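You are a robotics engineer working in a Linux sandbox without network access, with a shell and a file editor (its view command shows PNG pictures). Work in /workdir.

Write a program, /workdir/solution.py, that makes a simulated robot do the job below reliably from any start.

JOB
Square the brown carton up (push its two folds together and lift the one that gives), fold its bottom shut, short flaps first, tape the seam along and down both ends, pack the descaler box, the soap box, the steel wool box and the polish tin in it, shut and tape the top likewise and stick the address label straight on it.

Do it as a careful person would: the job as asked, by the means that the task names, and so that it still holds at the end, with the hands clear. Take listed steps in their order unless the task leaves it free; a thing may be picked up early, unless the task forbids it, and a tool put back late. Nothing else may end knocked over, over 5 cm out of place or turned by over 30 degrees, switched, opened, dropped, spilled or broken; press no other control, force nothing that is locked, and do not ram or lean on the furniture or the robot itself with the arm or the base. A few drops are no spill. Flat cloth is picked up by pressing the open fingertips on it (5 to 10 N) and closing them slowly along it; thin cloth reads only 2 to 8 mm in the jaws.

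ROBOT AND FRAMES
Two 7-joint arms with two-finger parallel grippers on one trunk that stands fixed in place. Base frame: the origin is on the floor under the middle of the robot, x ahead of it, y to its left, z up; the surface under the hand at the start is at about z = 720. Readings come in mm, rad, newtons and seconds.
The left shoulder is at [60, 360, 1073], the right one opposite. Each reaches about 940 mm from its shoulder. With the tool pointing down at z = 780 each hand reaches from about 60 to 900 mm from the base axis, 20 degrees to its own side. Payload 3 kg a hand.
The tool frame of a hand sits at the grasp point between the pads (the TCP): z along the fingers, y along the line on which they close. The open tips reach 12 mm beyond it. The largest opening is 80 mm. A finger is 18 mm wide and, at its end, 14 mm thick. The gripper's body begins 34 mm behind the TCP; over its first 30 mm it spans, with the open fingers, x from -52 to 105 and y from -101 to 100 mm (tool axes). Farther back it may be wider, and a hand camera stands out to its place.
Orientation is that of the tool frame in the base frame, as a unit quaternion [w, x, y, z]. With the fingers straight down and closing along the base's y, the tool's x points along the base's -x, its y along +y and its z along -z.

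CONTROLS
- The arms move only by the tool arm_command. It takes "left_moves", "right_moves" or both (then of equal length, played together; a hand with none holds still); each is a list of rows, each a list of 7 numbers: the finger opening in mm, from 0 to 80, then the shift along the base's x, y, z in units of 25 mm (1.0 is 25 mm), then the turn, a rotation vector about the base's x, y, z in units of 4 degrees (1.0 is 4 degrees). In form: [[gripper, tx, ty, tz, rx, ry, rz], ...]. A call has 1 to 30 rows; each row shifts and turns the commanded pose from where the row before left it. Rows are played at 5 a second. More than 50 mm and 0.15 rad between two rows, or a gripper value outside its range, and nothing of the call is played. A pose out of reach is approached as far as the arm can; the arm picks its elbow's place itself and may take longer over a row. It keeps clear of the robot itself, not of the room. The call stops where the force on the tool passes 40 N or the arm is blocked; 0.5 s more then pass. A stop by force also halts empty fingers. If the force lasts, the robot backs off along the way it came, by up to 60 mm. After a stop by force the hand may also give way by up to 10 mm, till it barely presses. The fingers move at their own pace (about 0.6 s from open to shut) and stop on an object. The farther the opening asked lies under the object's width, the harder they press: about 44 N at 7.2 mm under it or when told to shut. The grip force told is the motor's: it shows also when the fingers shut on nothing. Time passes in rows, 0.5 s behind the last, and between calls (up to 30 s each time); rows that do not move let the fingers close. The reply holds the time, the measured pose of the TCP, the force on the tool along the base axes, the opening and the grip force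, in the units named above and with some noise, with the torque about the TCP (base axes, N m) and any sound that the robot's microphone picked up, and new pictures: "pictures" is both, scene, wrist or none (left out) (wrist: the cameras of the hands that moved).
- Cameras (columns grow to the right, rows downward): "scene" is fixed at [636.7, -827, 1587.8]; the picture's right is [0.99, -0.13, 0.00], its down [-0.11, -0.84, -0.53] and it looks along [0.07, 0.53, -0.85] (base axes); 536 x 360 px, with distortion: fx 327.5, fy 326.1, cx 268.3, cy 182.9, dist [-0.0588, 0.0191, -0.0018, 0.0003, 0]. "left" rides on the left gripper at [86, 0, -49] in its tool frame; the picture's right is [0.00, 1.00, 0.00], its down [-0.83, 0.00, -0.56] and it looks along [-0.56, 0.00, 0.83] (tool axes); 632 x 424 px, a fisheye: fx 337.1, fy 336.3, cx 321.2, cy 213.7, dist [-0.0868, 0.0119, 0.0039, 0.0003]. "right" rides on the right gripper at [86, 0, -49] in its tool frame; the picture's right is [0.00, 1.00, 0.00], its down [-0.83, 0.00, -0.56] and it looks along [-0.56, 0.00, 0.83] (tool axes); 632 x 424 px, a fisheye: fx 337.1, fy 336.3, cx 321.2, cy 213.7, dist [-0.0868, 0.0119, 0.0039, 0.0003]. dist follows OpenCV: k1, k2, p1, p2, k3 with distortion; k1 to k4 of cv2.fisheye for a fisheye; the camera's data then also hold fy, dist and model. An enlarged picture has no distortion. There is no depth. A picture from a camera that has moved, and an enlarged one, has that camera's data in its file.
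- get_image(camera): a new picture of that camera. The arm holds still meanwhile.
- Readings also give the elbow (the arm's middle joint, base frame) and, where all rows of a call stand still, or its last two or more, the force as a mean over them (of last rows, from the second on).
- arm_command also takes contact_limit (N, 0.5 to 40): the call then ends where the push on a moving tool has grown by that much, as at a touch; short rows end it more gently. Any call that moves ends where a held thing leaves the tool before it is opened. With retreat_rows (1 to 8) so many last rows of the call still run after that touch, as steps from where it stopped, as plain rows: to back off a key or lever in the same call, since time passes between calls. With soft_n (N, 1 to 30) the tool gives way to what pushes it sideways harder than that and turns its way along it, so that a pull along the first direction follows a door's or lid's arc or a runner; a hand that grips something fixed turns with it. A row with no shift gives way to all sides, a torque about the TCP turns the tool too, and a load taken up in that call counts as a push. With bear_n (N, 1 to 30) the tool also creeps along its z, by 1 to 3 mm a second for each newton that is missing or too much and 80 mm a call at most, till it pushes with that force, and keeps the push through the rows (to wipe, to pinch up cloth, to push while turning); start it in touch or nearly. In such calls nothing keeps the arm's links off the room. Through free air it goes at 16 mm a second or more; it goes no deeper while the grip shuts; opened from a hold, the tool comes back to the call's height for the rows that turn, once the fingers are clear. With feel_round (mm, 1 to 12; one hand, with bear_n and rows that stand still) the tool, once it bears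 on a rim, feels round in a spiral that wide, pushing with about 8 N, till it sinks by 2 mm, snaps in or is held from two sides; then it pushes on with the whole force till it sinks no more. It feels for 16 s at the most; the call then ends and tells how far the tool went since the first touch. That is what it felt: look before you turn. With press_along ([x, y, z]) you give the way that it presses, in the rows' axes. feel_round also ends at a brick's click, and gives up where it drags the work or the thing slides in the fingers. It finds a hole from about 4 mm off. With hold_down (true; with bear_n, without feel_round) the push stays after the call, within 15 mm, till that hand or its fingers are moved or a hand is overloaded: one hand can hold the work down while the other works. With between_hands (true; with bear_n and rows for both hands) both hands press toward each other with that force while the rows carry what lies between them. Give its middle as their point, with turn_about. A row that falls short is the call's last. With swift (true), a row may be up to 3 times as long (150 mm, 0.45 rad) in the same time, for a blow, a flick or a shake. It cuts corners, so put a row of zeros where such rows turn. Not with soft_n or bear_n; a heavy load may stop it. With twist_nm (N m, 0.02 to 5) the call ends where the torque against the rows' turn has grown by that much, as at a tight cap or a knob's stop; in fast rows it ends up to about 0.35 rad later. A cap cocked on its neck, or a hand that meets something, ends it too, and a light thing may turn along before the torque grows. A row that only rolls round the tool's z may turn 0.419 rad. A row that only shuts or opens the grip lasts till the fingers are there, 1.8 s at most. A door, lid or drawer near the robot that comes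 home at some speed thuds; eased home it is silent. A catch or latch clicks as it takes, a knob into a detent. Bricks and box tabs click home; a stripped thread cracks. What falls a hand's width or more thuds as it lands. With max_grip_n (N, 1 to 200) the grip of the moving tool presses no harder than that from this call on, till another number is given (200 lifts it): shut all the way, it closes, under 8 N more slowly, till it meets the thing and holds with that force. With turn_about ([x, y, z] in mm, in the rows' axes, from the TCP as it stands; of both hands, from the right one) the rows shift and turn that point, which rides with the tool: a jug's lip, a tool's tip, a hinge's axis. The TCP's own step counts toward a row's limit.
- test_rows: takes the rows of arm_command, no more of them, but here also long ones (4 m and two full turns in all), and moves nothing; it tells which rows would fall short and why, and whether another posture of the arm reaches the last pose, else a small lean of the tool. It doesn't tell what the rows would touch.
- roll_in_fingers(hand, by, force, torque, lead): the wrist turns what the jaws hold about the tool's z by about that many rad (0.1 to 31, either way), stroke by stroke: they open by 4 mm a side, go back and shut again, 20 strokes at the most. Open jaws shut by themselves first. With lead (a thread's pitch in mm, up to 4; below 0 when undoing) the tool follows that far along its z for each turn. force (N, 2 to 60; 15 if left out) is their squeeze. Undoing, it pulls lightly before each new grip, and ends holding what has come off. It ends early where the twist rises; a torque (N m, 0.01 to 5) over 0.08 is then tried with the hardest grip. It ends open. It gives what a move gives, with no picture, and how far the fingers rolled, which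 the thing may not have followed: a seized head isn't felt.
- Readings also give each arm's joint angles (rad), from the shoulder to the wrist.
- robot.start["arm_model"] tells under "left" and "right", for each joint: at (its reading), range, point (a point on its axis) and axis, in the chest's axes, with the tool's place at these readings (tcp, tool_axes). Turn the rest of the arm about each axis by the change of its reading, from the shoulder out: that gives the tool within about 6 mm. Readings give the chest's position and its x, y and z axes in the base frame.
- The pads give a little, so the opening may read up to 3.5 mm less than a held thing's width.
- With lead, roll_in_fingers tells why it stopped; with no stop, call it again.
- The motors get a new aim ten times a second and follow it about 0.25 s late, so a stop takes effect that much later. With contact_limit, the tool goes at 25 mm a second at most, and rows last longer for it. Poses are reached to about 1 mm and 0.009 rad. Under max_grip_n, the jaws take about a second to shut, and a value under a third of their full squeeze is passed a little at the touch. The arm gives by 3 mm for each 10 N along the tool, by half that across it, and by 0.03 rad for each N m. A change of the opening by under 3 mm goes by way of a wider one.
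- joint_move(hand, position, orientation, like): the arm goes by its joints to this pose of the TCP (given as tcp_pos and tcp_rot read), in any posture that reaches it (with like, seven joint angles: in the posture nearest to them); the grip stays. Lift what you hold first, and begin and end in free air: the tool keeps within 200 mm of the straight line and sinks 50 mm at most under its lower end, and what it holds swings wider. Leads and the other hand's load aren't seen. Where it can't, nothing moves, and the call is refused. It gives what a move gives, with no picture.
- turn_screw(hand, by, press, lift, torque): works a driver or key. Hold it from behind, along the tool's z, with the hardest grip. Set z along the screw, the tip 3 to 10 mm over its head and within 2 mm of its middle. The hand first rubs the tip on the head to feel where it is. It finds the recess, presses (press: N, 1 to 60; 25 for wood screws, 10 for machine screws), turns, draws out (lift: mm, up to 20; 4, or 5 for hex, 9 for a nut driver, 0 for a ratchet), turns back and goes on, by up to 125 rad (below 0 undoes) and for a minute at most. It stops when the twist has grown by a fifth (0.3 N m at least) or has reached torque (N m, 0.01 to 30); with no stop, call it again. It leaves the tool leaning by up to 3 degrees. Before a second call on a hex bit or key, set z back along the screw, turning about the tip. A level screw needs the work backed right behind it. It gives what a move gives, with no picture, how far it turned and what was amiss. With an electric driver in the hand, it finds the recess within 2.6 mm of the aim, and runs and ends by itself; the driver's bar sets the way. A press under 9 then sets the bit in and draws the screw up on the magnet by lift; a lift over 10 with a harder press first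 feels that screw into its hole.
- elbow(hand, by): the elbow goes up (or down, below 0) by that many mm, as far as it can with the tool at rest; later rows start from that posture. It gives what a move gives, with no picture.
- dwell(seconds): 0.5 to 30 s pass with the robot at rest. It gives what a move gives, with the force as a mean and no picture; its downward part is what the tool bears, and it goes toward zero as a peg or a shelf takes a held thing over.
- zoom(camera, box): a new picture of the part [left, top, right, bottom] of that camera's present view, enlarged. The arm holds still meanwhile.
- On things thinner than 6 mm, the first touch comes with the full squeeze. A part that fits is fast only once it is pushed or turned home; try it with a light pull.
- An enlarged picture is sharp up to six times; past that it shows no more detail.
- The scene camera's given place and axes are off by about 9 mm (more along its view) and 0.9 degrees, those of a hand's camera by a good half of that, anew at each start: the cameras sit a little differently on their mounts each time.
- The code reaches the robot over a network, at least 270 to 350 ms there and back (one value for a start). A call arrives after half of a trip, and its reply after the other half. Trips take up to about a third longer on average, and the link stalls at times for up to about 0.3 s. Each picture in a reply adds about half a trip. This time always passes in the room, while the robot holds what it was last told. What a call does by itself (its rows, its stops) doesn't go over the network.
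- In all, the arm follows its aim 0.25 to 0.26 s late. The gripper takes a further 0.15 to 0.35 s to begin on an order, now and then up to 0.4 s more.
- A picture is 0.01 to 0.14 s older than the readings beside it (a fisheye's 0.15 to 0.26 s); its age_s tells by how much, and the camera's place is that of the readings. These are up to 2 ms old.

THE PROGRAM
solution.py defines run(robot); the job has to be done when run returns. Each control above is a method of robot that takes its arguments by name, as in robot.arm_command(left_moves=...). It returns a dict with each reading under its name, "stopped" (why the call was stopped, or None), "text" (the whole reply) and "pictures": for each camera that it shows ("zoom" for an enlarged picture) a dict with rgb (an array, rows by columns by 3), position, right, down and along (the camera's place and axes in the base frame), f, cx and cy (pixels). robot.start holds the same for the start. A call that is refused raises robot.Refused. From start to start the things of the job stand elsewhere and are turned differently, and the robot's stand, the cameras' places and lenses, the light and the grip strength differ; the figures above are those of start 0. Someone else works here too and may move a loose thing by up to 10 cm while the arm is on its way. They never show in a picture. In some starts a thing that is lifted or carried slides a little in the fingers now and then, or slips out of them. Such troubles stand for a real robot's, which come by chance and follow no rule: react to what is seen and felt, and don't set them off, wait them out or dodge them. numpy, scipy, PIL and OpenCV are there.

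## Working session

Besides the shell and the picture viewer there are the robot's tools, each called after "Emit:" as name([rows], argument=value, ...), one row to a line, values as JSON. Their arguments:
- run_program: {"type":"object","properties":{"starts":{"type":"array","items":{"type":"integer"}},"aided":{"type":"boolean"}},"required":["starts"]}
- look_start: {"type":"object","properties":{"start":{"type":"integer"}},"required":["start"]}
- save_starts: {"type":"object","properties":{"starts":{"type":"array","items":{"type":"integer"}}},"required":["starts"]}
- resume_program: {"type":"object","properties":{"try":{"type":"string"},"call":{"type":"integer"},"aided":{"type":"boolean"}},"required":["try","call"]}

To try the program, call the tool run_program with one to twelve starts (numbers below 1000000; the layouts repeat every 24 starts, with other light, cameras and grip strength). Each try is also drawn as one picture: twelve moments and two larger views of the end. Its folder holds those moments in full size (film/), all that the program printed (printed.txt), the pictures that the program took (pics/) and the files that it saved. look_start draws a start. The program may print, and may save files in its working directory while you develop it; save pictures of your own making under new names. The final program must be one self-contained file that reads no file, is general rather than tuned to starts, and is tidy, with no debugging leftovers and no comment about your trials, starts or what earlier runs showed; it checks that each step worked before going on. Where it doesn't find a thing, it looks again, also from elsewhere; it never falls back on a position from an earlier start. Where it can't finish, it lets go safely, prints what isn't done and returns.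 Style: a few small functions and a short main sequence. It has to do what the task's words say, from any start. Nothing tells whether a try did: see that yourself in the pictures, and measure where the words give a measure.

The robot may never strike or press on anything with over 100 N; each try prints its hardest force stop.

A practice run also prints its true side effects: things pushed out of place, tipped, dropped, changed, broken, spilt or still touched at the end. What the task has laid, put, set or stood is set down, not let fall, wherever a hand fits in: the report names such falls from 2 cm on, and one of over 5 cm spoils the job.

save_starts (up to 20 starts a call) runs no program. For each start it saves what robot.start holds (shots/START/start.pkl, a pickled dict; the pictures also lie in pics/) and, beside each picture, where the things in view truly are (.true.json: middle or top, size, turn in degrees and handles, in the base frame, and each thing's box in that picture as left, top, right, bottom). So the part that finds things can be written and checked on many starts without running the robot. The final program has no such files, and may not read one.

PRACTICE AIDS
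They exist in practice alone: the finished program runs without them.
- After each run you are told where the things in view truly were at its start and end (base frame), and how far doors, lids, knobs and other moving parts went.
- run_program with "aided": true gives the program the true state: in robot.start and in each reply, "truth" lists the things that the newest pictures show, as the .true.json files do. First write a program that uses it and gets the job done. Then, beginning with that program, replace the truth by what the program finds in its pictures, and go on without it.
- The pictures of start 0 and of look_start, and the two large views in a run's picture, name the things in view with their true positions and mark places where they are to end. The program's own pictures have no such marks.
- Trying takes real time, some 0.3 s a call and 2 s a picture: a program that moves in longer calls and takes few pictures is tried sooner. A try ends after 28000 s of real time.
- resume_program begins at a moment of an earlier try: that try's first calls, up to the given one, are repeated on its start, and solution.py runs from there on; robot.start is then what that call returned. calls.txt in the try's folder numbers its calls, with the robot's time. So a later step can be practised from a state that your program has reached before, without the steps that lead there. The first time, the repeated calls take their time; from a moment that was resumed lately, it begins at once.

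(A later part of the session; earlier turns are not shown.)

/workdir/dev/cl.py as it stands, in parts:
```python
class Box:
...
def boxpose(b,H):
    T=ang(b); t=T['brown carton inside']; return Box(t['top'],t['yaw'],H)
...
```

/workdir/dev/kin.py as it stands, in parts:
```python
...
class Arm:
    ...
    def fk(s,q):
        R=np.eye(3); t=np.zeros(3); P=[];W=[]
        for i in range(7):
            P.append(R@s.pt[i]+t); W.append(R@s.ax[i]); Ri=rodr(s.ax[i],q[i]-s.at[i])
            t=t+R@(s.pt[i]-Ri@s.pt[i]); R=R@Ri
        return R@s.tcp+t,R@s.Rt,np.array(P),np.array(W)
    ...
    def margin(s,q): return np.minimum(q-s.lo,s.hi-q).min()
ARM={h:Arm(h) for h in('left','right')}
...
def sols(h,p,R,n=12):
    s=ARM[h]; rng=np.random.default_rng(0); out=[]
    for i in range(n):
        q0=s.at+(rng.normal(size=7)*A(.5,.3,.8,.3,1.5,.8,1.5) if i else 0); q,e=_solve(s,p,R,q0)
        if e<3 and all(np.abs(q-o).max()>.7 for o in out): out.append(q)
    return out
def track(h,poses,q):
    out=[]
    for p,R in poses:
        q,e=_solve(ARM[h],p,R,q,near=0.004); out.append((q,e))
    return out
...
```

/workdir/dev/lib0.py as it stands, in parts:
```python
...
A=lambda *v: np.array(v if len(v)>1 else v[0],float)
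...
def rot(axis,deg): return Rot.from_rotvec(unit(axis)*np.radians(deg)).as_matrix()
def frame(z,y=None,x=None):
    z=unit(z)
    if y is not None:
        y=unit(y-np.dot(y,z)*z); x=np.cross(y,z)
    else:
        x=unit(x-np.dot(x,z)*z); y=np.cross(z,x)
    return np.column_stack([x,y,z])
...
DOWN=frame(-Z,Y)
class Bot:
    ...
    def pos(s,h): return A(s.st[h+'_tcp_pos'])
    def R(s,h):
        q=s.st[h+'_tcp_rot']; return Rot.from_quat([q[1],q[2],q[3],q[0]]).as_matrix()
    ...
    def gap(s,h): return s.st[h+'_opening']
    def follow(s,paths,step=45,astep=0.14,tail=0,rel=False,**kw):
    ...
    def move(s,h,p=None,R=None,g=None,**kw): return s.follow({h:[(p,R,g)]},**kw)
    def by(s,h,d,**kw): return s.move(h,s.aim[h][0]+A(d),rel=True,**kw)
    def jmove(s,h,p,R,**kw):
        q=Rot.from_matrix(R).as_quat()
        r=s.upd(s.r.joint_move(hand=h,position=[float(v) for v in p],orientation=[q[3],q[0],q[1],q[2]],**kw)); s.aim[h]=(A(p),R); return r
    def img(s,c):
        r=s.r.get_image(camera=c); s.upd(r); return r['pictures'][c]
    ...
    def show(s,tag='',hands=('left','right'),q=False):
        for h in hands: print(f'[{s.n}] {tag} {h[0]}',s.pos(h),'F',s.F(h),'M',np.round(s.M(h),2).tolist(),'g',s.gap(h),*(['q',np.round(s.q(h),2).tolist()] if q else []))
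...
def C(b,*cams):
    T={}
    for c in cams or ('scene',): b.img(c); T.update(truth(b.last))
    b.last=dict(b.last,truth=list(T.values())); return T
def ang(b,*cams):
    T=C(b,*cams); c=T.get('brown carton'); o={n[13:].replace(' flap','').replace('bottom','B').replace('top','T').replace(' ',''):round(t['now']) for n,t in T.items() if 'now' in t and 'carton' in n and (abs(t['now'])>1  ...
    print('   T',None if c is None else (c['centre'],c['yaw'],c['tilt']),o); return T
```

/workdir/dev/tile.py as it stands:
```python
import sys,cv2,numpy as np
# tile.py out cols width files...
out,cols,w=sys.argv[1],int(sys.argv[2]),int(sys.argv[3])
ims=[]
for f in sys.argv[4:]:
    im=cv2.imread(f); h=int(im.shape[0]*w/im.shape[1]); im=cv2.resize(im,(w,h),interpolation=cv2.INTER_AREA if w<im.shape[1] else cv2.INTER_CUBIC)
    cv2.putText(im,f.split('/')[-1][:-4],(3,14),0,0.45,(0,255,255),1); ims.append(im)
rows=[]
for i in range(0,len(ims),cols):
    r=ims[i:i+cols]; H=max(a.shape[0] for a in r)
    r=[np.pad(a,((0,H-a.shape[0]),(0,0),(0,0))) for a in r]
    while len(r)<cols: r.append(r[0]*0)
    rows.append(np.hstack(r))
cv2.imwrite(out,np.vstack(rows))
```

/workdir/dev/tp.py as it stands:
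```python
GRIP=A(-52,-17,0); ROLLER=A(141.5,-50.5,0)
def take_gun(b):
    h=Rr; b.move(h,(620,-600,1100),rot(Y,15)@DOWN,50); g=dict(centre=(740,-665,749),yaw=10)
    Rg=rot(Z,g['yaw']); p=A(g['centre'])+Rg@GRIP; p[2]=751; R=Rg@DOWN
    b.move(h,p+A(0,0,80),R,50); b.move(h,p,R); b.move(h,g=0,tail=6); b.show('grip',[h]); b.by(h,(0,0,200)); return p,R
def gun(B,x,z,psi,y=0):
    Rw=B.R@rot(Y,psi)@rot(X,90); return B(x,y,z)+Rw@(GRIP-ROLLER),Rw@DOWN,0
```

View /workdir/view/a.png

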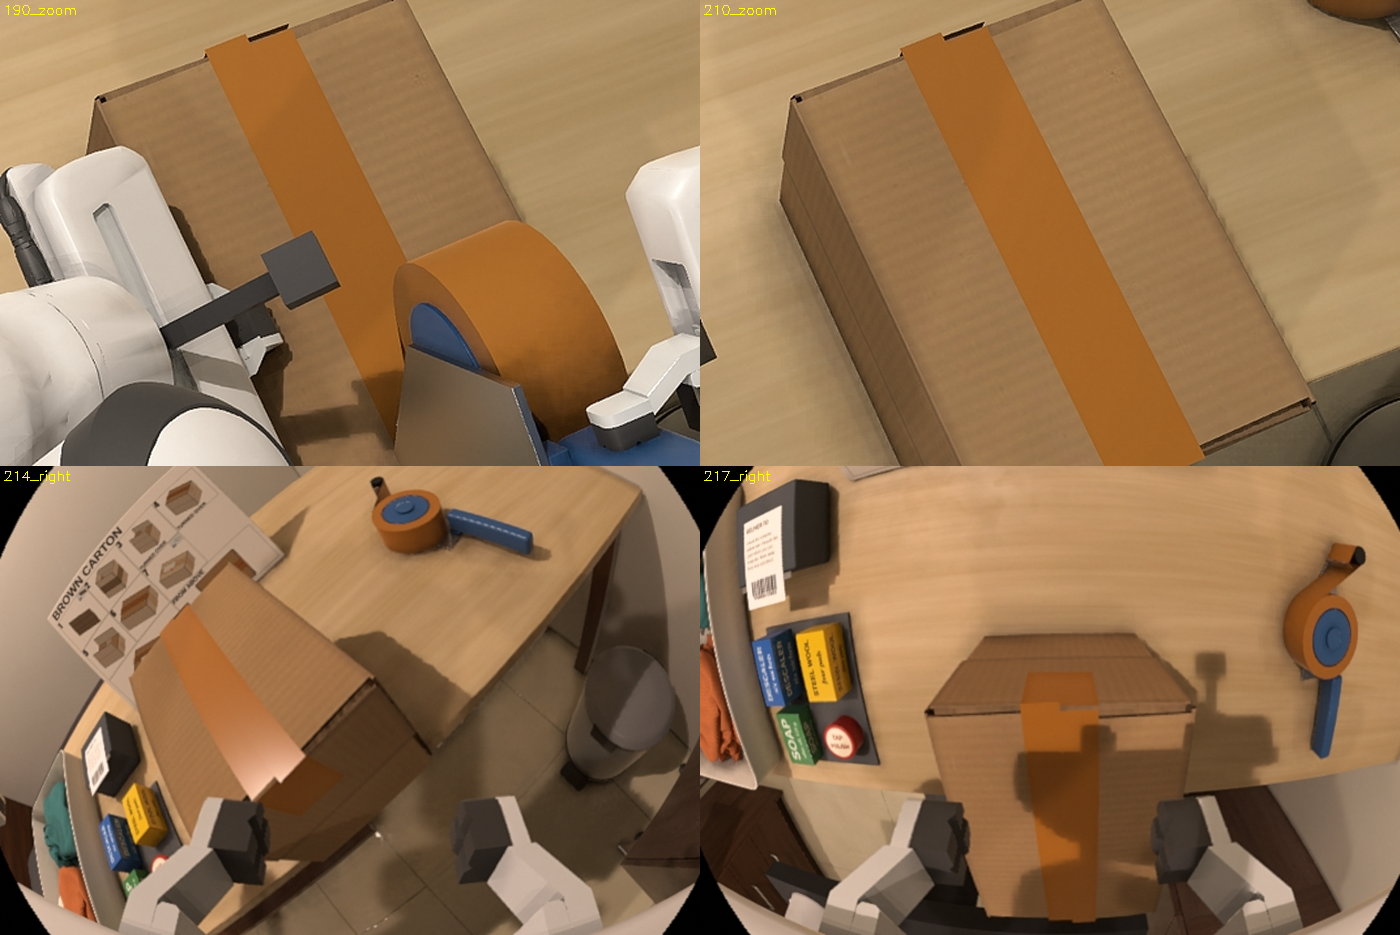

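```bash
cd /workdir
cp dev/e1.py dev/tape_b.py; cp runs/040_start21/solution.py dev/tape_a_full.py
cat > dev/e1.py <<'EOF'
def run(robot):
    b=Bot(robot); h=Rr; b.grip[L]=0
    B=boxpose(b,903); R=B.R@frame(X,x=Z); p=B(-107,-86.5,0); p[2]=744
    b.jmove(h,p+A(-45,-10,120),R,like=[-1.2,1.11,0.55,2.53,2.35,1.48,-0.63]); b.show('j',[h],1)
    b.move(h,p+B.R@A(-40,0,0),R,16,tail=2); b.img(h); b.move(h,p,R,step=8,tail=2); b.show('in',q=1); ang(b,h,'scene')
    b.move(h,g=0,tail=4); b.show('pinch'); b.by(L,(0,0,30)); b.by(L,(0,200,150)); ang(b)
    b.by(h,(0,0,30),tail=2); b.show('up',[h]); ang(b); pa=b.aim[h][0]; pb=A(516,-321+86.5,720+186-24+25); R1=frame(X,x=-Z)
    fix=Rot.from_matrix(R1@(rot(X,180)@R).T).as_rotvec()
    P=[(pa+(pb-pa)*t+Z*40*np.sin(np.pi*t),Rot.from_rotvec(fix*t).as_matrix()@rot(X,180*t)@R,0) for t in np.linspace(0,1,29)[1:]]
    b.follow({h:P[:14]},tail=1); b.show('half',[h],1); ang(b)
    b.follow({h:P[14:]},tail=3); b.show('over',[h],1); ang(b)
    b.by(h,(0,0,-40),contact_limit=4); b.show('down',[h],1); ang(b)
    b.move(h,g=16,tail=3); b.by(h,(-45,0,0),step=8); b.show('out',[h]); ang(b); b.by(h,(0,0,100)); 
    b.jmove(h,(630,-300,1090),frame(-Z,x=-Y),like=[0.2,0.4,0,1.7,0,1.1,-1.3]); b.show('j',[h],1); print(ang(b,h,'scene')['brown carton inside'])
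EOF
cat dev/lib0.py dev/cl.py dev/tp.py dev/e1.py > solution.py; grep -n " j r\|] j\|q \[" runs/031_start21/printed.txt | head
```

```text
23:[40] j l [ 594.6 -159.7 1014.8] F [ 0.1  0.3 -0.6] M [0.0, 0.03, -0.01] g 0.1 q [0.59, 0.48, 0.14, 1.73, 1.14, 0.59, 1.44]
24:[40] j r [ 642.  -473.9  981.2] F [0.2 1.6 0.2] M [0.03, 0.0, 0.0] g 0.2 q [-0.53, 0.44, 0.15, 1.76, 0.65, 1.39, -2.28]
28:[44] 90 l [ 602.1 -293.1  926.9] F [-0.1  1.1  5.1] M [0.0, 0.01, 0.03] g 0.1 q [0.74, 0.92, 0.15, 1.23, 1.02, 0.5, 1.61]
29:[44] 90 r [ 632.9 -358.5  927.5] F [ 3.6 -0.4  5.3] M [0.01, -0.01, 0.02] g 0.2 q [-0.42, 0.4, 0.23, 1.99, 0.76, 1.12, -2.29]
```

Emit:
resume_program(try="041_start21", call=164, aided=true)

```text
start 21: the program ran to its end; ended at 364 s after 26 calls; force stops 0; side effects: none; picture: runs/042_start21/film.png
truly, at the start (base frame, mm): brown carton middle [710.0, -250.0, 722.0], turned -90.0 degrees; descaler box middle [735.0, 70.0, 751.0], turned 0.0 degrees; brown carton inside top [665.0, -250.0, 808.0], turned -90.0 degrees; soap box middle [625.0, 70.0, 742.0], turned 0.0 degrees; steel wool box middle [735.0, -22.0, 747.0], turned 0.0 degrees; polish tin middle [625.0, -22.0, 741.0], turned -90.0 degrees; address label middle [884.0, 25.0, 795.0], turned -90.0 degrees; brown carton back bottom flap middle [616.0, -420.0, 732.0], turned to 0.0 degrees (shut 90.0, open 0.0); brown carton back wall middle [710.0, -420.0, 732.0], turned to 178.0 degrees (shut 90.0, open 0.0); grey board middle [680.0, 25.0, 723.0], turned -90.0 degrees; brown carton front bottom flap middle [616.0, -250.0, 722.0], turned to 0.0 degrees (shut 90.0, open 0.0); brown carton left bottom flap middle [620.0, -215.0, 729.0], turned to 0.0 degrees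 (shut 90.0, open 0.0); brown carton left wall middle [710.0, -215.0, 729.0], turned to 2.0 degrees (shut 90.0, open 0.0); brown carton back top flap middle [804.0, -420.0, 732.0], turned to 0.0 degrees (shut 90.0, open 0.0); orange t-shirt middle [678.0, 315.0, 751.0]; brown carton front top flap middle [804.0, -250.0, 722.0], turned to 0.0 degrees (shut 90.0, open 0.0)
truly, at the end (base frame, mm): brown carton middle [656.0, -318.0, 856.0], turned -44.0 degrees; descaler box middle [735.0, 70.0, 751.0], turned 0.0 degrees; brown carton inside top [716.0, -255.0, 901.0], turned -44.0 degrees; soap box middle [625.0, 70.0, 742.0], turned 0.0 degrees; steel wool box middle [735.0, -22.0, 747.0], turned 0.0 degrees; polish tin middle [625.0, -22.0, 741.0], turned -90.0 degrees; address label middle [884.0, 25.0, 795.0], turned -90.0 degrees; brown carton front bottom flap middle [686.0, -286.0, 907.0], turned to 90.2 degrees (shut 90.0, open 0.0); brown carton left bottom flap middle [660.0, -203.0, 901.0], turned to 92.4 degrees (shut 90.0, open 0.0); brown carton back bottom flap middle [749.0, -226.0, 907.0], turned to 90.3 degrees (shut 90.0, open 0.0); brown carton right bottom flap middle [775.0, -310.0, 902.0], turned to 92.2 degrees (shut 90.0, open 0.0); brown carton left wall middle [630.0, -172.0, 856.0], turned to 88.5 degrees (shut 90.0, open 0.0); brown carton right wall middle [806.0, -340.0, 856.0], turned to 88.5 degrees (shut 90.0, open 0.0); brown carton back wall middle [779.0, -195.0, 856.0], turned to 91.5 degrees (shut 90.0, open 0.0); brown carton front top flap middle [656.0, -318.0, 763.0], turned to -1.2 degrees (shut 90.0, open 0.0); brown carton left top flap middle [630.0, -173.0, 767.0], turned to 1.2 degrees (shut 90.0, open 0.0)
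truly, parts that move: brown carton back bottom flap turns from 90 (shut) to 0 (open) degrees: 0 at the start, 0 to 90.4 on the way, 90.3 at the end; brown carton back wall turns from 90 (shut) to 0 (open) degrees: 178 at the start, 91.5 to 178 on the way, 91.5 at the end; brown carton front bottom flap turns from 90 (shut) to 0 (open) degrees: 0 at the start, 0 to 90.4 on the way, 90.2 at the end; brown carton left bottom flap turns from 90 (shut) to 0 (open) degrees: 0 at the start, 0 to 94.2 on the way, 92.4 at the end; brown carton left wall turns from 90 (shut) to 0 (open) degrees: 2 at the start, 2 to 88.5 on the way, 88.5 at the end; brown carton back top flap turns from 90 (shut) to 0 (open) degrees: 0 at the start, 0 to 1.2 on the way, 1.2 at the end; brown carton front top flap turns from 90 (shut) to 0 (open) degrees: 0 at the start, -1.2 to 0.7 on the way, -1.2 at the end; brown carton right bottom flap turns from 90 (shut) to 0 (open) degrees: 92.6 at the start, 92.2 to 92.6 on the way, 92.2 at the end
q [0.65, 0.84, 0.21, 1.4, 1.09, 0.46, 1.47]
[5] in r [ 516.2 -419.3  743.9] F [-10.2  -5.4  -1.6] M [-0.02, -0.12, 1.06] g 16.0 q [-1.45, 1.22, 0.67, 2.48, 2.16, 1.21, -0.7]
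   T ([587.0, -386.0, 856.0], -21.0, 90) {'backB': 90, 'leftB': 93, 'frontT': -1, 'backwall': 92, 'frontB': 90, 'leftwall': 88, 'rightB': 93, 'leftT': 2, 'rightwall': 88}
[8] pinch l [ 604.6 -251.7  922.8] F [ 2.6  3.  15.4] M [-0.06, -0.01, -0.03] g 0.1
[8] pinch r [ 517.2 -418.7  744. ] F [-8.2 -5.3 -0.9] M [-0.07, -0.11, 0.84] g 0.0
   T ([594.0, -383.0, 856.0], -21.0, 90) {'frontT': -1, 'leftT': 2, 'leftwall': 88, 'frontB': 90, 'leftB': 93, 'backT': 1, 'rightB': 93, 'backB': 90, 'rightwall': 88, 'backwall': 92}
[12] up r [ 521.5 -417.4  774.2] F [0.4 0.7 0.4] M [-0.01, -0.02, 0.01] g 0.0
   T ([596.0, -383.0, 856.0], -21.0, 90) {'frontT': -1, 'leftT': 2, 'frontB': 90, 'leftwall': 88, 'leftB': 93, 'rightB': 93, 'backB': 90, 'backT': 1, 'rightwall': 88, 'backwall': 92}
[14] half r [ 515.6 -326.4  881.3] F [0.7 1.3 0. ] M [0.0, 0.01, -0.04] g 0.0 q [-1.74, 1.47, 0.98, 2.74, 2.39, 1.07, 0.38]
   T ([590.0, -350.0, 856.0], -29.0, 90) {'frontB': 90, 'leftB': 93, 'leftwall': 88, 'frontT': -1, 'leftT': 1, 'backB': 90, 'rightB': 92, 'backwall': 92, 'rightwall': 88}
[16] over r [ 516.7 -235.5  906.6] F [-0.9 -0.2  0.3] M [-0.01, -0.01, -0.03] g 0.0 q [-1.51, 1.62, 1.02, 2.78, 2.57, 1.33, 1.71]
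   T ([580.0, -277.0, 856.0], -49.0, 90) {'frontB': 90, 'leftB': 93, 'leftwall': 88, 'frontT': -1, 'backB': 90, 'leftT': 1, 'rightB': 92, 'backwall': 92, 'rightwall': 88}
[18] down r [ 518.8 -235.3  867.7] F [0.7 0.1 0.2] M [0.01, -0.01, -0.01] g 0.0 q [-1.44, 1.6, 0.94, 2.72, 2.49, 1.36, 1.79]
   T ([580.0, -276.0, 856.0], -49.0, 90) {'frontB': 90, 'leftB': 93, 'leftwall': 88, 'frontT': -1, 'leftT': 1, 'backB': 90, 'rightB': 92, 'backwall': 92, 'rightwall': 88}
[21] out r [ 471.3 -233.6  867.6] F [-0.3  0.   0.1] M [-0.02, -0.04, 0.0] g 16.1
   T ([580.0, -269.0, 856.0], -51.0, 90) {'frontB': 90, 'leftwall': 88, 'leftB': 93, 'frontT': -1, 'leftT': 1, 'backB': 90, 'rightB': 92, 'backwall': 92, 'rightwall': 88}
[24] j r [ 630.4 -299.9 1090. ] F [-0.3  1.1  0.2] M [0.0, -0.01, 0.02] g 16.1 q [-0.21, 0.07, 0.32, 1.94, -0.03, 1.14, -1.44]
   T ([656.0, -318.0, 856.0], -44.0, 90) {'frontB': 90, 'leftB': 92, 'backB': 90, 'rightB': 92, 'leftwall': 88, 'rightwall': 88, 'backwall': 92, 'frontT': -1, 'leftT': 1}
{'name': 'brown carton inside', 'top': [716.0, -255.0, 901.0], 'size': [228.0, 158.0], 'yaw': -44.0}
```

```bash
cd /workdir; head -5 runs/042_start21/printed.txt | cut -c1-250; ls runs/042_start21/pics | head -12; python3 dev/tile.py view/a.png 2 632 $(ls runs/042_start21/pics/*right.png | head -2)
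cat > dev/k2.py <<'EOF'
from kin import *
def path(h,P,tag):
    for q in sols(h,*P[0],n=20):
        T=track(h,P,q); print(tag,np.round(q,2).tolist(),'->',np.round(T[-1][0],2).tolist(),'maxerr %.1f minmargin %.2f'%(max(e for _,e in T),min(ARM[h].margin(q) for q,_ in T)),'elbow',ARM[h].fk(q)[2][3])
if __name__=='__main__':
    P=[(A(516,-235-172*t,742+150*t+40*np.sin(np.pi*t)),rot(X,-180*t)@frame(X,x=Z)) for t in np.linspace(0,1,19)]
    path('right',P,'flipR'); path('left',P,'flipL')
EOF
cd dev; python3 k2.py
```

```text
   T ([625.0, -408.0, 856.0], 3.0, 90) {'backB': 90, 'backwall': 92, 'leftB': 93, 'frontB': 90, 'rightB': 93, 'leftwall': 88, 'rightwall': 88}
[2] j r [ 472.9 -423.1  864.2] F [-0.8  1.2 -0.1] M [0.0, 0.02, 0.11] g 50.1 q [-1.77, 0.88, 0.97, 2.83, 2.3, 1.16, -0.62]
[5] in l [ 606.  -250.7  922.9] F [ 5.3  4.  15.9] M [-0.02, -0.07, 0.03] g 0.1 q [0.65, 0.84, 0.21, 1.4, 1.09, 0.46, 1.47]
[5] in r [ 516.2 -419.3  743.9] F [-10.2  -5.4  -1.6] M [-0.02, -0.12, 1.06] g 16.0 q [-1.45, 1.22, 0.67, 2.48, 2.16, 1.21, -0.7]
   T ([587.0, -386.0, 856.0], -21.0, 90) {'backB': 90, 'leftB': 93, 'frontT': -1, 'backwall': 92, 'frontB': 90, 'leftwall': 88, 'rightB': 93, 'leftT': 2, 'rightwall': 88}
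209_scene.json
209_scene.png
210_scene.json
210_scene.png
213_right.json
213_right.png
215_right.json
215_right.png
216_scene.json
216_scene.png
220_scene.json
220_scene.png
flipR [1.11, 0.95, -0.41, 2.48, -2.34, 1.5, 0.41] -> [1.66, 1.37, -1.04, 2.79, -2.55, 1.19, -1.97] maxerr 0.0 minmargin 0.24 elbow [ 223.5 -104.5 1194. ]
flipR [-0.98, 1.43, 0.68, 2.51, 2.5, 1.67, -0.96] -> [-1.3, 0.46, 0.92, 2.84, 2.73, 1.41, -3.47] maxerr 0.0 minmargin 0.13 elbow [ 283. -598. 1055.]
flipR [2.12, -1.46, -2.45, 2.51, 2.47, 1.64, -1.0] -> [1.8, -0.49, -2.19, 2.83, 2.71, 1.4, -3.5] maxerr 0.0 minmargin 0.15 elbow [ 272.3 -606.4 1043.4]
flipL [1.27, 1.26, -0.17, 1.31, -1.79, 1.25, -0.51] -> [0.98, 1.68, 1.16, 0.46, -2.86, 1.39, 1.86] maxerr 28.2 minmargin 0.00 elbow [ 170.4   53.2 1092.5]
```

View /workdir/view/a.png

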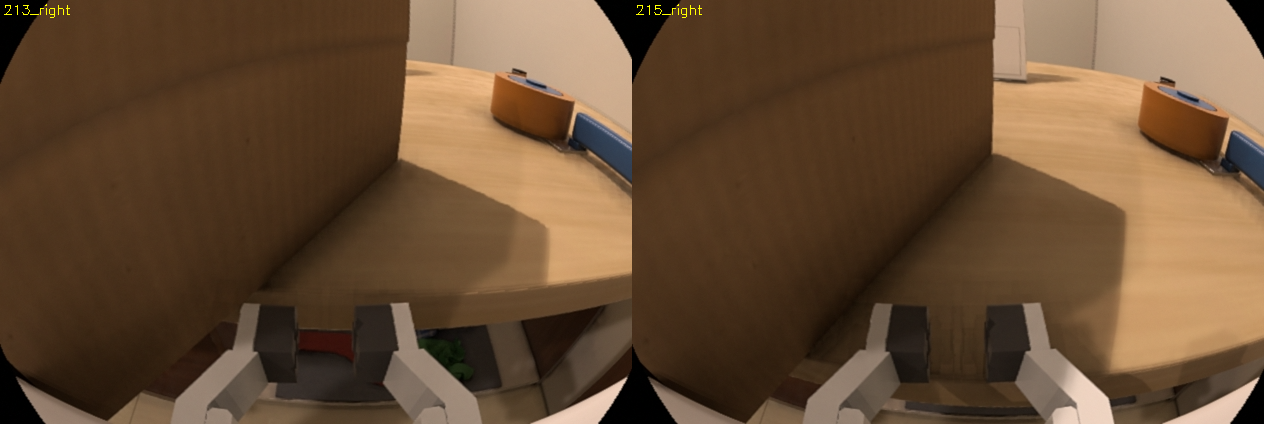

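```bash
cd /workdir
cat > dev/e1.py <<'EOF'
def run(robot):
    b=Bot(robot); h=Rr; b.grip[L]=0; b.show('0',q=1)
    B=boxpose(b,903); R=B.R@frame(X,x=Z); p=B(-107,-86.5,0); p[2]=744
    b.move(h,(620,-680,1000),DOWN,16); b.jmove(h,(560,-680,950),R,like=[-1.8,1.0,0.9,2.7,2.3,1.16,-0.63]); b.show('j',[h],1); ang(b)
    b.follow({h:[(A(460,-600,850),R,16),(A(460,p[1]-20,770),R,16),(p+B.R@A(-40,0,0),R,16)]},tail=2); b.show('pre',[h],1); b.img(h)
    for d in (-24,-16,-8,0): b.move(h,p+B.R@A(d,0,0),R,step=4,tail=2); b.show('in',[h])
    ang(b,h,'scene')
    b.move(h,g=0,tail=4); b.show('pinch'); b.by(L,(0,0,30)); b.by(L,(0,200,150)); ang(b)
    if b.gap(h)<1: return
    b.by(h,(0,0,30),tail=2); b.show('up',[h]); ang(b); pa=b.aim[h][0]; pb=A(516,-321+86.5,720+186-24+25); R1=frame(X,x=-Z)
    fix=Rot.from_matrix(R1@(rot(X,180)@R).T).as_rotvec()
    P=[(pa+(pb-pa)*t+Z*40*np.sin(np.pi*t),Rot.from_rotvec(fix*t).as_matrix()@rot(X,180*t)@R,0) for t in np.linspace(0,1,29)[1:]]
    b.follow({h:P[:14]},tail=1); b.show('half',[h],1); ang(b)
    b.follow({h:P[14:]},tail=3); b.show('over',[h],1); ang(b)
    b.by(h,(0,0,-40),contact_limit=4); b.show('down',[h],1); ang(b)
    b.move(h,g=16,tail=3); b.by(h,(-45,0,0),step=8); b.show('out',[h]); ang(b)
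    b.follow({h:[(A(465,-400,920),None,None),(A(480,-600,980),None,None),(A(560,-680,1000),None,None)]}); b.show('away',[h],1)
    b.jmove(h,(600,-600,1100),frame(-Z,x=-Y),like=[-0.5,0.2,0,1.7,0,1.1,-1.9]); b.move(h,(630,-300,1090)); b.show('j',[h],1); print(ang(b,h,'scene')['brown carton inside'])
EOF
cat dev/lib0.py dev/cl.py dev/tp.py dev/e1.py > solution.py
```

```text
(no output)
```

Emit:
resume_program(try="041_start21", call=164, aided=true)

```text
start 21: the program ran to its end; ended at 370 s after 32 calls; force stops 0; side effects: none; picture: runs/043_start21/film.png
truly, at the start (base frame, mm): brown carton middle [710.0, -250.0, 722.0], turned -90.0 degrees; descaler box middle [735.0, 70.0, 751.0], turned 0.0 degrees; brown carton inside top [665.0, -250.0, 808.0], turned -90.0 degrees; soap box middle [625.0, 70.0, 742.0], turned 0.0 degrees; steel wool box middle [735.0, -22.0, 747.0], turned 0.0 degrees; polish tin middle [625.0, -22.0, 741.0], turned -90.0 degrees; address label middle [884.0, 25.0, 795.0], turned -90.0 degrees; brown carton back bottom flap middle [616.0, -420.0, 732.0], turned to 0.0 degrees (shut 90.0, open 0.0); brown carton back wall middle [710.0, -420.0, 732.0], turned to 178.0 degrees (shut 90.0, open 0.0); grey board middle [680.0, 25.0, 723.0], turned -90.0 degrees; brown carton front bottom flap middle [616.0, -250.0, 722.0], turned to 0.0 degrees (shut 90.0, open 0.0); brown carton left bottom flap middle [620.0, -215.0, 729.0], turned to 0.0 degrees (shut 90.0, open 0.0); brown carton left wall middle [710.0, -215.0, 729.0], turned to 2.0 degrees (shut 90.0, open 0.0); brown carton back top flap middle [804.0, -420.0, 732.0], turned to 0.0 degrees (shut 90.0, open 0.0); orange t-shirt middle [678.0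, 315.0, 751.0]; brown carton front top flap middle [804.0, -250.0, 722.0], turned to 0.0 degrees (shut 90.0, open 0.0)
truly, at the end (base frame, mm): brown carton middle [642.0, -242.0, 772.0], turned -1.0 degrees; brown carton inside top [641.0, -329.0, 728.0], turned -1.0 degrees; steel wool box middle [735.0, -22.0, 747.0], turned 0.0 degrees; polish tin middle [625.0, -22.0, 741.0], turned -90.0 degrees; address label middle [884.0, 25.0, 795.0], turned -90.0 degrees; brown carton back top flap middle [646.0, -416.0, 866.0], turned to 0.1 degrees (shut 90.0, open 0.0); brown carton left top flap middle [529.0, -328.0, 862.0], turned to 8.7 degrees (shut 90.0, open 0.0); brown carton front top flap middle [642.0, -242.0, 866.0], turned to -0.1 degrees (shut 90.0, open 0.0); brown carton back wall middle [646.0, -416.0, 772.0], turned to 92.2 degrees (shut 90.0, open 0.0); brown carton left wall middle [522.0, -328.0, 772.0], turned to 87.8 degrees (shut 90.0, open 0.0); brown carton right top flap middle [766.0, -330.0, 862.0], turned to -0.0 degrees (shut 90.0, open 0.0); brown carton left bottom flap middle [565.0, -327.0, 726.0], turned to 89.9 degrees (shut 90.0, open 0.0); brown carton back bottom flap middle [647.0, -373.0, 722.0], turned to 90.2 degrees (shut 90.0, open 0.0); brown carton right wall middle [766.0, -331.0, 772.0], turned to 87.8 degrees (shut 90.0, open 0.0); brown carton front bottom flap middle [641.0, -286.0, 722.0], turned to 90.2 degrees (shut 90.0, open 0.0); brown carton right bottom flap middle [723.0, -332.0, 726.0], turned to 89.9 degrees (shut 90.0, open 0.0)
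truly, parts that move: brown carton back bottom flap turns from 90 (shut) to 0 (open) degrees: 0 at the start, 0 to 90.3 on the way, 90.2 at the end; brown carton back wall turns from 90 (shut) to 0 (open) degrees: 178 at the start, 92.2 to 178 on the way, 92.2 at the end; brown carton front bottom flap turns from 90 (shut) to 0 (open) degrees: 0 at the start, 0 to 90.3 on the way, 90.2 at the end; brown carton left bottom flap turns from 90 (shut) to 0 (open) degrees: 0 at the start, 0 to 93.3 on the way, 89.9 at the end; brown carton left wall turns from 90 (shut) to 0 (open) degrees: 2 at the start, 2 to 87.8 on the way, 87.8 at the end; brown carton back top flap turns from 90 (shut) to 0 (open) degrees: 0 at the start, -0.2 to 0.4 on the way, 0.1 at the end; brown carton front top flap turns from 90 (shut) to 0 (open) degrees: 0 at the start, -0.5 to 0.8 on the way, -0.1 at the end; brown carton right bottom flap turns from 90 (shut) to 0 (open) degrees: 92.6 at the start, 89.9 to 92.6 on the way, 89.9 at the end
0.05, 0.02] g 0.1
[13] pinch r [ 519.6 -414.6  743.9] F [-2.9 -2.8 -0.3] M [0.21, 0.2, 0.33] g 3.1
   T ([635.0, -408.0, 857.0], 3.0, 90) {'leftT': 20, 'leftwall': 88, 'leftB': 93, 'frontB': 90, 'backwall': 92, 'backB': 90, 'rightB': 93, 'rightwall': 88}
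[17] up r [ 521.1 -413.6  776.1] F [-0.1 -0.2 -2.2] M [-0.1, 0.14, 0.03] g 3.0
   T ([636.0, -407.0, 889.0], 3.0, 91) {'leftT': 20, 'leftwall': 88, 'leftB': 93, 'frontB': 90, 'backwall': 92, 'backB': 90, 'rightB': 93, 'rightwall': 88}
[19] half r [ 517.8 -323.4  878.2] F [-0.1 -0.6 -0.8] M [0.11, 0.15, 0.02] g 3.0 q [-1.72, 1.48, 0.98, 2.74, 2.39, 1.09, 0.38]
   T ([635.0, -434.0, 883.0], 1.0, 2) {'leftT': 20, 'leftwall': 88, 'leftB': 92, 'frontB': 90, 'backwall': 92, 'backB': 90, 'rightB': 91, 'rightwall': 88}
[21] over r [ 514.6 -235.5  907.8] F [ 0.  -0.7 -1.9] M [0.12, 0.11, 0.0] g 3.0 q [-1.51, 1.62, 1.02, 2.79, 2.57, 1.33, 1.72]
   T ([630.0, -233.0, 795.0], 0.0, 91) {'leftT': 20, 'leftwall': 88, 'leftB': 90, 'frontB': 90, 'backwall': 92, 'backB': 90, 'rightB': 90, 'rightwall': 88}
  STOP 23 touch
[23] down r [ 513.5 -235.6  885.7] F [0.6 0.8 0.8] M [-0.06, 0.11, 0.04] g 3.0 q [-1.49, 1.62, 0.96, 2.76, 2.51, 1.34, 1.74]
   T ([629.0, -235.0, 773.0], 0.0, 90) {'leftT': 20, 'leftwall': 88, 'leftB': 90, 'frontB': 90, 'backwall': 92, 'backB': 90, 'rightB': 90, 'rightwall': 88}
[26] out r [ 470.3 -235.4  885. ] F [ 0.2  0.8 -0.2] M [-0.02, 0.01, 0.0] g 16.6
   T ([642.0, -242.0, 772.0], -1.0, 90) {'leftT': 9, 'leftwall': 88, 'leftB': 90, 'frontB': 90, 'backwall': 92, 'backB': 90, 'rightB': 90, 'rightwall': 88}
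  STOP 28 stopped in row 10 (right hand): the arm was blocked (forearm on something outside); the commanded pose is now 
[28] away r [ 473.5 -544.5  965.4] F [ 0.1  1.  -0.4] M [-0.01, -0.01, 0.02] g 16.6 q [-2.41, 1.54, 1.38, 2.63, 2.5, 0.25, 2.08]
  TXT 30 ['right hand out of reach, approached as far as the arm can: row 4 (row 4: joint 5, 7 at its end (1 is at the shoulder); short by 31.0 mm and 0.0 rad)', 'the right forearm leant on something, up to 24 N']
  SHORT 30 right 167 1 [-2.05, 1.25, 1.54, 2.7, 2.86, 0.68, 2.07]
[30] j r [ 547.3 -429.6 1025.2] F [-0.4  0.4  0.1] M [0.01, -0.04, -0.04] g 16.6 q [-2.05, 1.25, 1.54, 2.7, 2.86, 0.68, 2.07]
   T ([642.0, -242.0, 772.0], -1.0, 90) {'leftT': 9, 'backwall': 92, 'leftwall': 88, 'leftB': 90, 'backB': 90, 'rightwall': 88, 'frontB': 90, 'rightB': 90}
{'name': 'brown carton inside', 'top': [641.0, -329.0, 728.0], 'size': [228.0, 158.0], 'yaw': -1.0}
```

```bash
cd /workdir
cp dev/e1.py dev/flip.py; head -12 runs/043_start21/printed.txt | cut -c1-200
cat > dev/e1.py <<'EOF'
def gd(b,*c):
    T=C(b,*c)
    for n in ('descaler box','soap box','steel wool box','polish tin'):
        if n in T: t=T[n]; print('     ',n,(b.B.R.T@(A(t['centre'])-b.B.c)),t.get('yaw'),t.get('tilt'))
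def run(robot):
    b=Bot(robot); h=Rr; b.grip[L]=0; b.grip[h]=16
    R=frame(X,x=Z)
    b.follow({h:[(A(465,-235-175*t,885+15*t),rot(X,180*(1-t))@R,16) for t in np.linspace(0,1,7)[1:]]+[(A(465,-600,900),R,16),(A(560,-680,950),R,16)]}); b.show('away',[h],1)
    RA=frame(-Z,x=-Y)
    b.jmove(h,(600,-680,1050),RA,like=[-0.6,0.2,0,1.7,0,1.1,-2.0]); b.move(h,(630,-300,1090)); b.show('j',[h],1)
    b.move(L,(500,250,1050),DOWN)
    def box():
        T=ang(b,h); t=T['brown carton inside']; b.B=Box(t['top'],t['yaw'],818); return b.B
    G={'D':(735,70,50,45,0),'S':(625,70,32,54,0),'W':(735,-22,42,50,0),'T':(625,-22,31,54,0)}
    def pick(k,R,off,tip):
        x,y,hh,w,yaw=G[k]; p=A(x,y,726+tip)+R[:,0]*A(1,1,0)*off-12*R[:,2]
        b.move(h,A(p[0],p[1],1000),R,w+16); b.move(h,p+Z*60); b.move(h,p,step=20); b.move(h,g=0,tail=5,max_grip_n=25); b.show('grip '+k,[h],1); b.by(h,(0,0,260),tail=2); b.show('lift',[h])
    def put(B,k,R,way,tip):
        w=G[k][3]; P=[B(*p)-12*R[:,2] for p in way]
        b.move(h,A(*P[0][:2],max(P[0][2],1000)),R); b.follow({h:[(p,R,0) for p in P]},step=15); b.show('low',[h],1); b.img(h)
        b.by(h,(0,0,-16),contact_limit=3); b.show('touch',[h]); print('tips',B.R.T@(b.pos(h)+12*R[:,2]-B.c))
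        b.move(h,g=w+10,tail=3); b.follow({h:[(p,R,None) for p in P[::-1]]},step=15); b.move(h,B(0,26,270),B.R@RA); gd(b,h)
    B=box()
    # D is out of reach of the right hand here: the left brings it nearer
    b.move(L,(735,70,900),DOWN,61); b.move(L,(735,70,762),step=20); b.move(L,g=0,tail=5,max_grip_n=25); b.by(L,(0,0,100)); b.move(L,(640,-135,860),DOWN); b.move(L,(640,-135,765)); b.by(L,(0,0,-15),contact_limit=3); b.move(L,g=61,tail=3); b.by(L,(0,0,150)); b.move(L,(500,250,1050))
    G['D']=(640,-135,50,45,0)
    pick('D',DOWN,0,24-6); put(B,'D',B.R@rot(Y,-25)@RA,[(25,26.5,150),(25,26.5,60),(45,26.5,-10),(47,26.5,-91+18*.906+22.5*.423+6)],18)
    B=box(); pick('S',DOWN,10,10); put(B,'S',B.R@RA,[(6,26.5,120),(6,26.5,0),(-10,26.5,-45),(-10,26.5,-94.5+10+6)],10)
    B=box(); pick('W',DOWN,10,18); put(B,'W',B.R@RA,[(6,26.5,120),(6,26.5,20),(-5,26.5,-15),(-5,26.5,-94.5+32+18+6)],18)
    B=box(); RB=rot(X,-10)@frame(-Z,x=Y); pick('T',rot(Z,45)@RB,0,9); put(B,'T',B.R@RB,[(6,-40,120),(6,-40,0),(-10,-40,-45),(-10,-40,-94.5+9+6)],9)
    box()
EOF
cat dev/lib0.py dev/cl.py dev/tp.py dev/e1.py > solution.py
```

```text
[0] 0 l [ 602.2 -253.6  923.1] F [ 1.1  0.6 16.8] M [-0.04, 0.01, 0.02] g 0.1 q [0.66, 0.84, 0.22, 1.4, 1.09, 0.46, 1.47]
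[0] 0 r [ 691.1 -688.1  902.4] F [ 0.4  0.6 -1. ] M [0.04, 0.02, 0.01] g 50.1 q [-0.39, 0.69, -0.11, 1.51, 0.09, 0.95, -0.7]
   T ([625.0, -408.0, 856.0], 3.0, 90) {'backB': 90, 'backwall': 92, 'leftB': 93, 'frontB': 90, 'rightB': 93, 'leftwall': 88, 'rightwall': 88}
[3] j r [ 560.3 -680.3  949.7] F [0.  0.7 0.9] M [0.02, 0.02, -0.02] g 15.8 q [-1.9, 0.76, 1.13, 2.3, 2.0, 0.78, 0.06]
   T ([625.0, -408.0, 856.0], 3.0, 90) {'backB': 90, 'backwall': 92, 'leftB': 93, 'frontB': 90, 'rightB': 93, 'leftwall': 88, 'rightwall': 88}
[5] pre r [ 481.1 -415.6  744.1] F [ 0.3 -0.7 -0.3] M [0.0, -0.01, 0.0] g 15.8 q [-1.65, 1.33, 0.67, 2.55, 2.05, 1.12, -0.81]
[7] in r [ 491.8 -415.6  743.9] F [-0.8 -0.7  0.1] M [0.01, -0.02, 0.0] g 15.8
[8] in r [ 500.8 -414.6  743.6] F [-3.3 -1.2  1.7] M [0.02, -0.05, 0.02] g 15.7
[9] in r [ 511.3 -414.4  744.8] F [-5.1 -1.2  0.6] M [0.02, -0.07, 0.01] g 15.8
[10] in r [ 518.7 -413.9  743.8] F [-5.1 -1.1 -0.4] M [0.01, -0.07, 0.05] g 15.7
   T ([630.0, -407.0, 856.0], 4.0, 90) {'backB': 90, 'backwall': 92, 'leftT': 23, 'leftB': 93, 'frontB': 90, 'rightB': 93, 'leftwall': 88, 'rightwall': 88}
[13] pinch l [ 604.  -252.4  923.2] F [ 2.9  2.1 15.9] M [-0.03, -0.05, 0.02] g 0.1
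```

Emit:
resume_program(try="043_start21", call=190, aided=true)

```text
start 21: the program crashed; ended at 497 s after 58 calls; force stops 1, the hardest at 40 N; side effects: none; picture: runs/044_start21/film.png
truly, at the start (base frame, mm): brown carton middle [710.0, -250.0, 722.0], turned -90.0 degrees; descaler box middle [735.0, 70.0, 751.0], turned 0.0 degrees; brown carton inside top [665.0, -250.0, 808.0], turned -90.0 degrees; soap box middle [625.0, 70.0, 742.0], turned 0.0 degrees; steel wool box middle [735.0, -22.0, 747.0], turned 0.0 degrees; polish tin middle [625.0, -22.0, 741.0], turned -90.0 degrees; address label middle [884.0, 25.0, 795.0], turned -90.0 degrees; brown carton back bottom flap middle [616.0, -420.0, 732.0], turned to 0.0 degrees (shut 90.0, open 0.0); brown carton back wall middle [710.0, -420.0, 732.0], turned to 178.0 degrees (shut 90.0, open 0.0); grey board middle [680.0, 25.0, 723.0], turned -90.0 degrees; brown carton front bottom flap middle [616.0, -250.0, 722.0], turned to 0.0 degrees (shut 90.0, open 0.0); brown carton left bottom flap middle [620.0, -215.0, 729.0], turned to 0.0 degrees (shut 90.0, open 0.0); brown carton left wall middle [710.0, -215.0, 729.0], turned to 2.0 degrees (shut 90.0, open 0.0); brown carton back top flap middle [804.0, -420.0, 732.0], turned to 0.0 degrees (shut 90.0, open 0.0); orange t-shirt middle [678.0, 315.0, 751.0]; brown carton front top flap middle [804.0, -250.0, 722.0], turned to 0.0 degrees (shut 90.0, open 0.0)
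truly, at the end (base frame, mm): brown carton middle [634.0, -243.0, 772.0], turned 0.0 degrees; descaler box middle [709.0, -306.0, 752.0], turned 90.0 degrees; soap box middle [634.0, -296.0, 740.0], turned 89.0 degrees; steel wool box middle [629.0, -294.0, 777.0], turned 90.0 degrees; polish tin middle [625.0, -22.0, 741.0], turned -90.0 degrees; address label middle [884.0, 25.0, 795.0], turned -90.0 degrees; brown carton front top flap middle [634.0, -243.0, 866.0], turned to -0.1 degrees (shut 90.0, open 0.0); brown carton back top flap middle [640.0, -417.0, 866.0], turned to 0.1 degrees (shut 90.0, open 0.0); brown carton left top flap middle [524.0, -329.0, 861.0], turned to 12.2 degrees (shut 90.0, open 0.0); brown carton right top flap middle [759.0, -330.0, 862.0], turned to -0.0 degrees (shut 90.0, open 0.0); brown carton back wall middle [639.0, -417.0, 772.0], turned to 92.2 degrees (shut 90.0, open 0.0); brown carton left wall middle [515.0, -329.0, 772.0], turned to 87.8 degrees (shut 90.0, open 0.0); brown carton right wall middle [759.0, -331.0, 772.0], turned to 87.8 degrees (shut 90.0, open 0.0); orange t-shirt middle [679.0, 315.0, 751.0]; brown carton front bottom flap middle [634.0, -286.0, 722.0], turned to 90.0 degrees (shut 90.0, open 0.0); brown carton left bottom flap middle [558.0, -328.0, 725.0], turned to 89.8 degrees (shut 90.0, open 0.0)
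truly, parts that move: brown carton back bottom flap turns from 90 (shut) to 0 (open) degrees: 0 at the start, 0 to 90.3 on the way, 90 at the end; brown carton back wall turns from 90 (shut) to 0 (open) degrees: 178 at the start, 92.2 to 178 on the way, 92.2 at the end; brown carton front bottom flap turns from 90 (shut) to 0 (open) degrees: 0 at the start, 0 to 90.3 on the way, 90 at the end; brown carton left bottom flap turns from 90 (shut) to 0 (open) degrees: 0 at the start, 0 to 93.3 on the way, 89.8 at the end; brown carton left wall turns from 90 (shut) to 0 (open) degrees: 2 at the start, 2 to 87.8 on the way, 87.8 at the end; brown carton back top flap turns from 90 (shut) to 0 (open) degrees: 0 at the start, 0 to 0.1 on the way, 0.1 at the end; brown carton front top flap turns from 90 (shut) to 0 (open) degrees: 0 at the start, -0.9 to 0.8 on the way, -0.1 at the end; brown carton right bottom flap turns from 90 (shut) to 0 (open) degrees: 92.6 at the start, 89.8 to 92.6 on the way, 89.8 at the end
    steel wool box [ 83.6 309.5 -71. ] 0.0 0
      polish tin [-26.4 307.6 -77. ] -90.0 0
   T ([644.0, -243.0, 772.0], -1.0, 90) {'leftT': 12, 'backwall': 92, 'rightwall': 88, 'leftwall': 88, 'frontB': 90}
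  SHORT 33 right 17 4 [0.39, 0.93, 0.31, 1.54, -0.31, 0.66, 0.8]
[34] grip S r [616.9  76.  763.7] F [-4.7 -2.5 26.2] M [2.22, 0.06, 0.38] g 54.0 q [0.39, 0.93, 0.31, 1.54, -0.31, 0.66, 0.8]
[35] lift r [ 612.9   71.7 1007.7] F [ 0.5 -0.3 -1.6] M [0.02, 0.01, 0.0] g 54.0
  SHORT 37 right 17 3 [-0.21, 0.63, 0.27, 2.1, -0.41, 0.41, -1.17]
[37] low r [ 635.  -302.9  768.5] F [-9.2 -2.1 29.1] M [0.02, -1.33, -0.12] g 53.9 q [-0.21, 0.63, 0.27, 2.1, -0.41, 0.41, -1.17]
  STOP 39 touch
[39] touch r [ 636.9 -303.5  768.5] F [-2.2  0.2  3.8] M [-0.05, -0.19, -0.04] g 53.9
tips [ -5.6  26.4 -61.5]
      descaler box [ 67.6  25.2 -66. ] 90.0 0
      soap box [ -7.6  33.9 -78. ] 89.0 0
      steel wool box [ 87.6 309.6 -71. ] 0.0 0
      polish tin [-22.4 307.7 -77. ] -90.0 0
   T ([635.0, -243.0, 772.0], 0.0, 90) {'leftT': 12, 'backwall': 92, 'rightwall': 88, 'leftwall': 88, 'frontB': 90}
[48] grip W r [724.5 -21.6 755. ] F [ 0.5 -0.1  0. ] M [0.0, -0.02, 0.01] g 49.9 q [0.29, 1.08, 0.26, 1.23, -0.3, 0.87, 0.61]
[49] lift r [ 723.5  -18.3 1012.9] F [ 0.3  0.6 -0.6] M [0.02, -0.02, 0.03] g 49.9
[51] low r [ 629.  -304.2  791. ] F [ 1.   1.4 -1.6] M [-0.04, 0.14, -0.01] g 49.9 q [-0.26, 0.58, 0.34, 2.11, -0.39, 0.51, -1.2]
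  STOP 53 touch
[53] touch r [ 629.3 -304.5  784.7] F [ 0.8 -0.4  1. ] M [0.06, 0.04, 0.01] g 49.9
tips [ -5.7  25.5 -45.3]
      descaler box [ 74.  24. -66.] 90.0 0
      soap box [ -1.  34. -78.] 89.0 0
      steel wool box [ -6.  36. -41.] 90.0 0
      polish tin [-10. 308. -77.] -90.0 0
   T ([634.0, -243.0, 772.0], 0.0, 90) {'leftT': 12, 'backwall': 92, 'leftwall': 88, 'rightwall': 88, 'frontB': 90, 'leftB': 90}
Traceback (most recent call last):
  File "solution.py", line 193, in run
    B=box(); RB=rot(X,-10)@frame(-Z,x=Y); pick('T',rot(Z,45)@RB,0,9); put(B,'T',B.R@RB,[(6,-40,120),(6,-40,0),(-10,-40,-45),(-10,-40,-94.5+9+6)],9)
  File "solution.py", line 176, in box
    T=ang(b,h); t=T['brown carton inside']; b.B=Box(t['top'],t['yaw'],818); return b.B
                  ~^^^^^^^^^^^^^^^^^^^^^^^
KeyError: 'brown carton inside'
```

```bash
cd /workdir; head -32 runs/044_start21/printed.txt | cut -c1-260; ls runs/044_start21/pics | grep png | tr '\n' ' '; python3 dev/tile.py view/a.png 3 520 $(ls runs/044_start21/pics/*right.png | tail -9)
```

```text
[2] away r [ 559.7 -680.1  952.4] F [0.  0.  0.7] M [0.04, 0.02, 0.01] g 16.9 q [-1.69, 0.52, 0.91, 2.35, 2.16, 0.98, 0.13]
[4] j r [ 629.1 -298.  1087.7] F [-0.4 -0.8 -0.1] M [0.04, -0.01, -0.01] g 16.9 q [-0.22, 0.07, 0.34, 1.95, -0.03, 1.13, -1.44]
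   T ([648.0, -243.0, 772.0], -1.0, 90) {'leftT': 8, 'leftwall': 88, 'backwall': 92, 'rightwall': 88, 'frontB': 90}
  STOP 8 stopped in row 7 (left hand): the force on the tool passed its limit at 40 N (the readings are from after the 
  STOP 13 touch
[20] grip D r [ 642.5 -136.4  756. ] F [0.4 0.1 0.4] M [0.01, -0.01, -0.01] g 45.1 q [0.17, 0.74, 0.19, 1.88, -0.25, 0.54, 0.53]
[21] lift r [ 642.9 -136.3 1017.5] F [-0.5 -0.2 -1.8] M [0.03, 0.0, 0.01] g 45.1
  TXT 23 ['the right wrist leant on something, up to 13 N']
[23] low r [ 690.3 -303.4  769.6] F [0.3 1.  0.5] M [0.12, 0.0, -0.02] g 45.1 q [0.13, 0.72, -0.13, 2.07, -0.62, -0.1, -0.88]
  STOP 25 touch
[25] touch r [ 690.1 -303.3  769.6] F [-0.4  0.3  0.5] M [0.05, 0.05, 0.02] g 45.1
tips [ 48.7  27.5 -59.3]
  TXT 26 ['the right wrist leant on something, up to 6 N']
  TXT 27 ['the right wrist leant on something, up to 6 N']
      descaler box [ 58.6  25.  -66. ] 90.0 0
      soap box [-28.  399.6 -76. ] 0.0 0
      steel wool box [ 83.6 309.5 -71. ] 0.0 0
      polish tin [-26.4 307.6 -77. ] -90.0 0
   T ([644.0, -243.0, 772.0], -1.0, 90) {'leftT': 12, 'backwall': 92, 'rightwall': 88, 'leftwall': 88, 'frontB': 90}
  SHORT 33 right 17 4 [0.39, 0.93, 0.31, 1.54, -0.31, 0.66, 0.8]
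[34] grip S r [616.9  76.  763.7] F [-4.7 -2.5 26.2] M [2.22, 0.06, 0.38] g 54.0 q [0.39, 0.93, 0.31, 1.54, -0.31, 0.66, 0.8]
[35] lift r [ 612.9   71.7 1007.7] F [ 0.5 -0.3 -1.6] M [0.02, 0.01, 0.0] g 54.0
  SHORT 37 right 17 3 [-0.21, 0.63, 0.27, 2.1, -0.41, 0.41, -1.17]
[37] low r [ 635.  -302.9  768.5] F [-9.2 -2.1 29.1] M [0.02, -1.33, -0.12] g 53.9 q [-0.21, 0.63, 0.27, 2.1, -0.41, 0.41, -1.17]
  STOP 39 touch
[39] touch r [ 636.9 -303.5  768.5] F [-2.2  0.2  3.8] M [-0.05, -0.19, -0.04] g 53.9
tips [ -5.6  26.4 -61.5]
      descaler box [ 67.6  25.2 -66. ] 90.0 0
      soap box [ -7.6  33.9 -78. ] 89.0 0
      steel wool box [ 87.6 309.6 -71. ] 0.0 0
      polish tin [-22.4 307.7 -77. ] -90.0 0
   T ([635.0, -243.0, 772.0], 0.0, 90) {'leftT': 12, 'backwall': 92, 'rightwall': 88, 'leftwall': 88, 'frontB': 90}
246_right.png 266_right.png 271_right.png 272_right.png 281_right.png 286_right.png 287_right.png 296_right.png 302_right.png 303_right.png 
```

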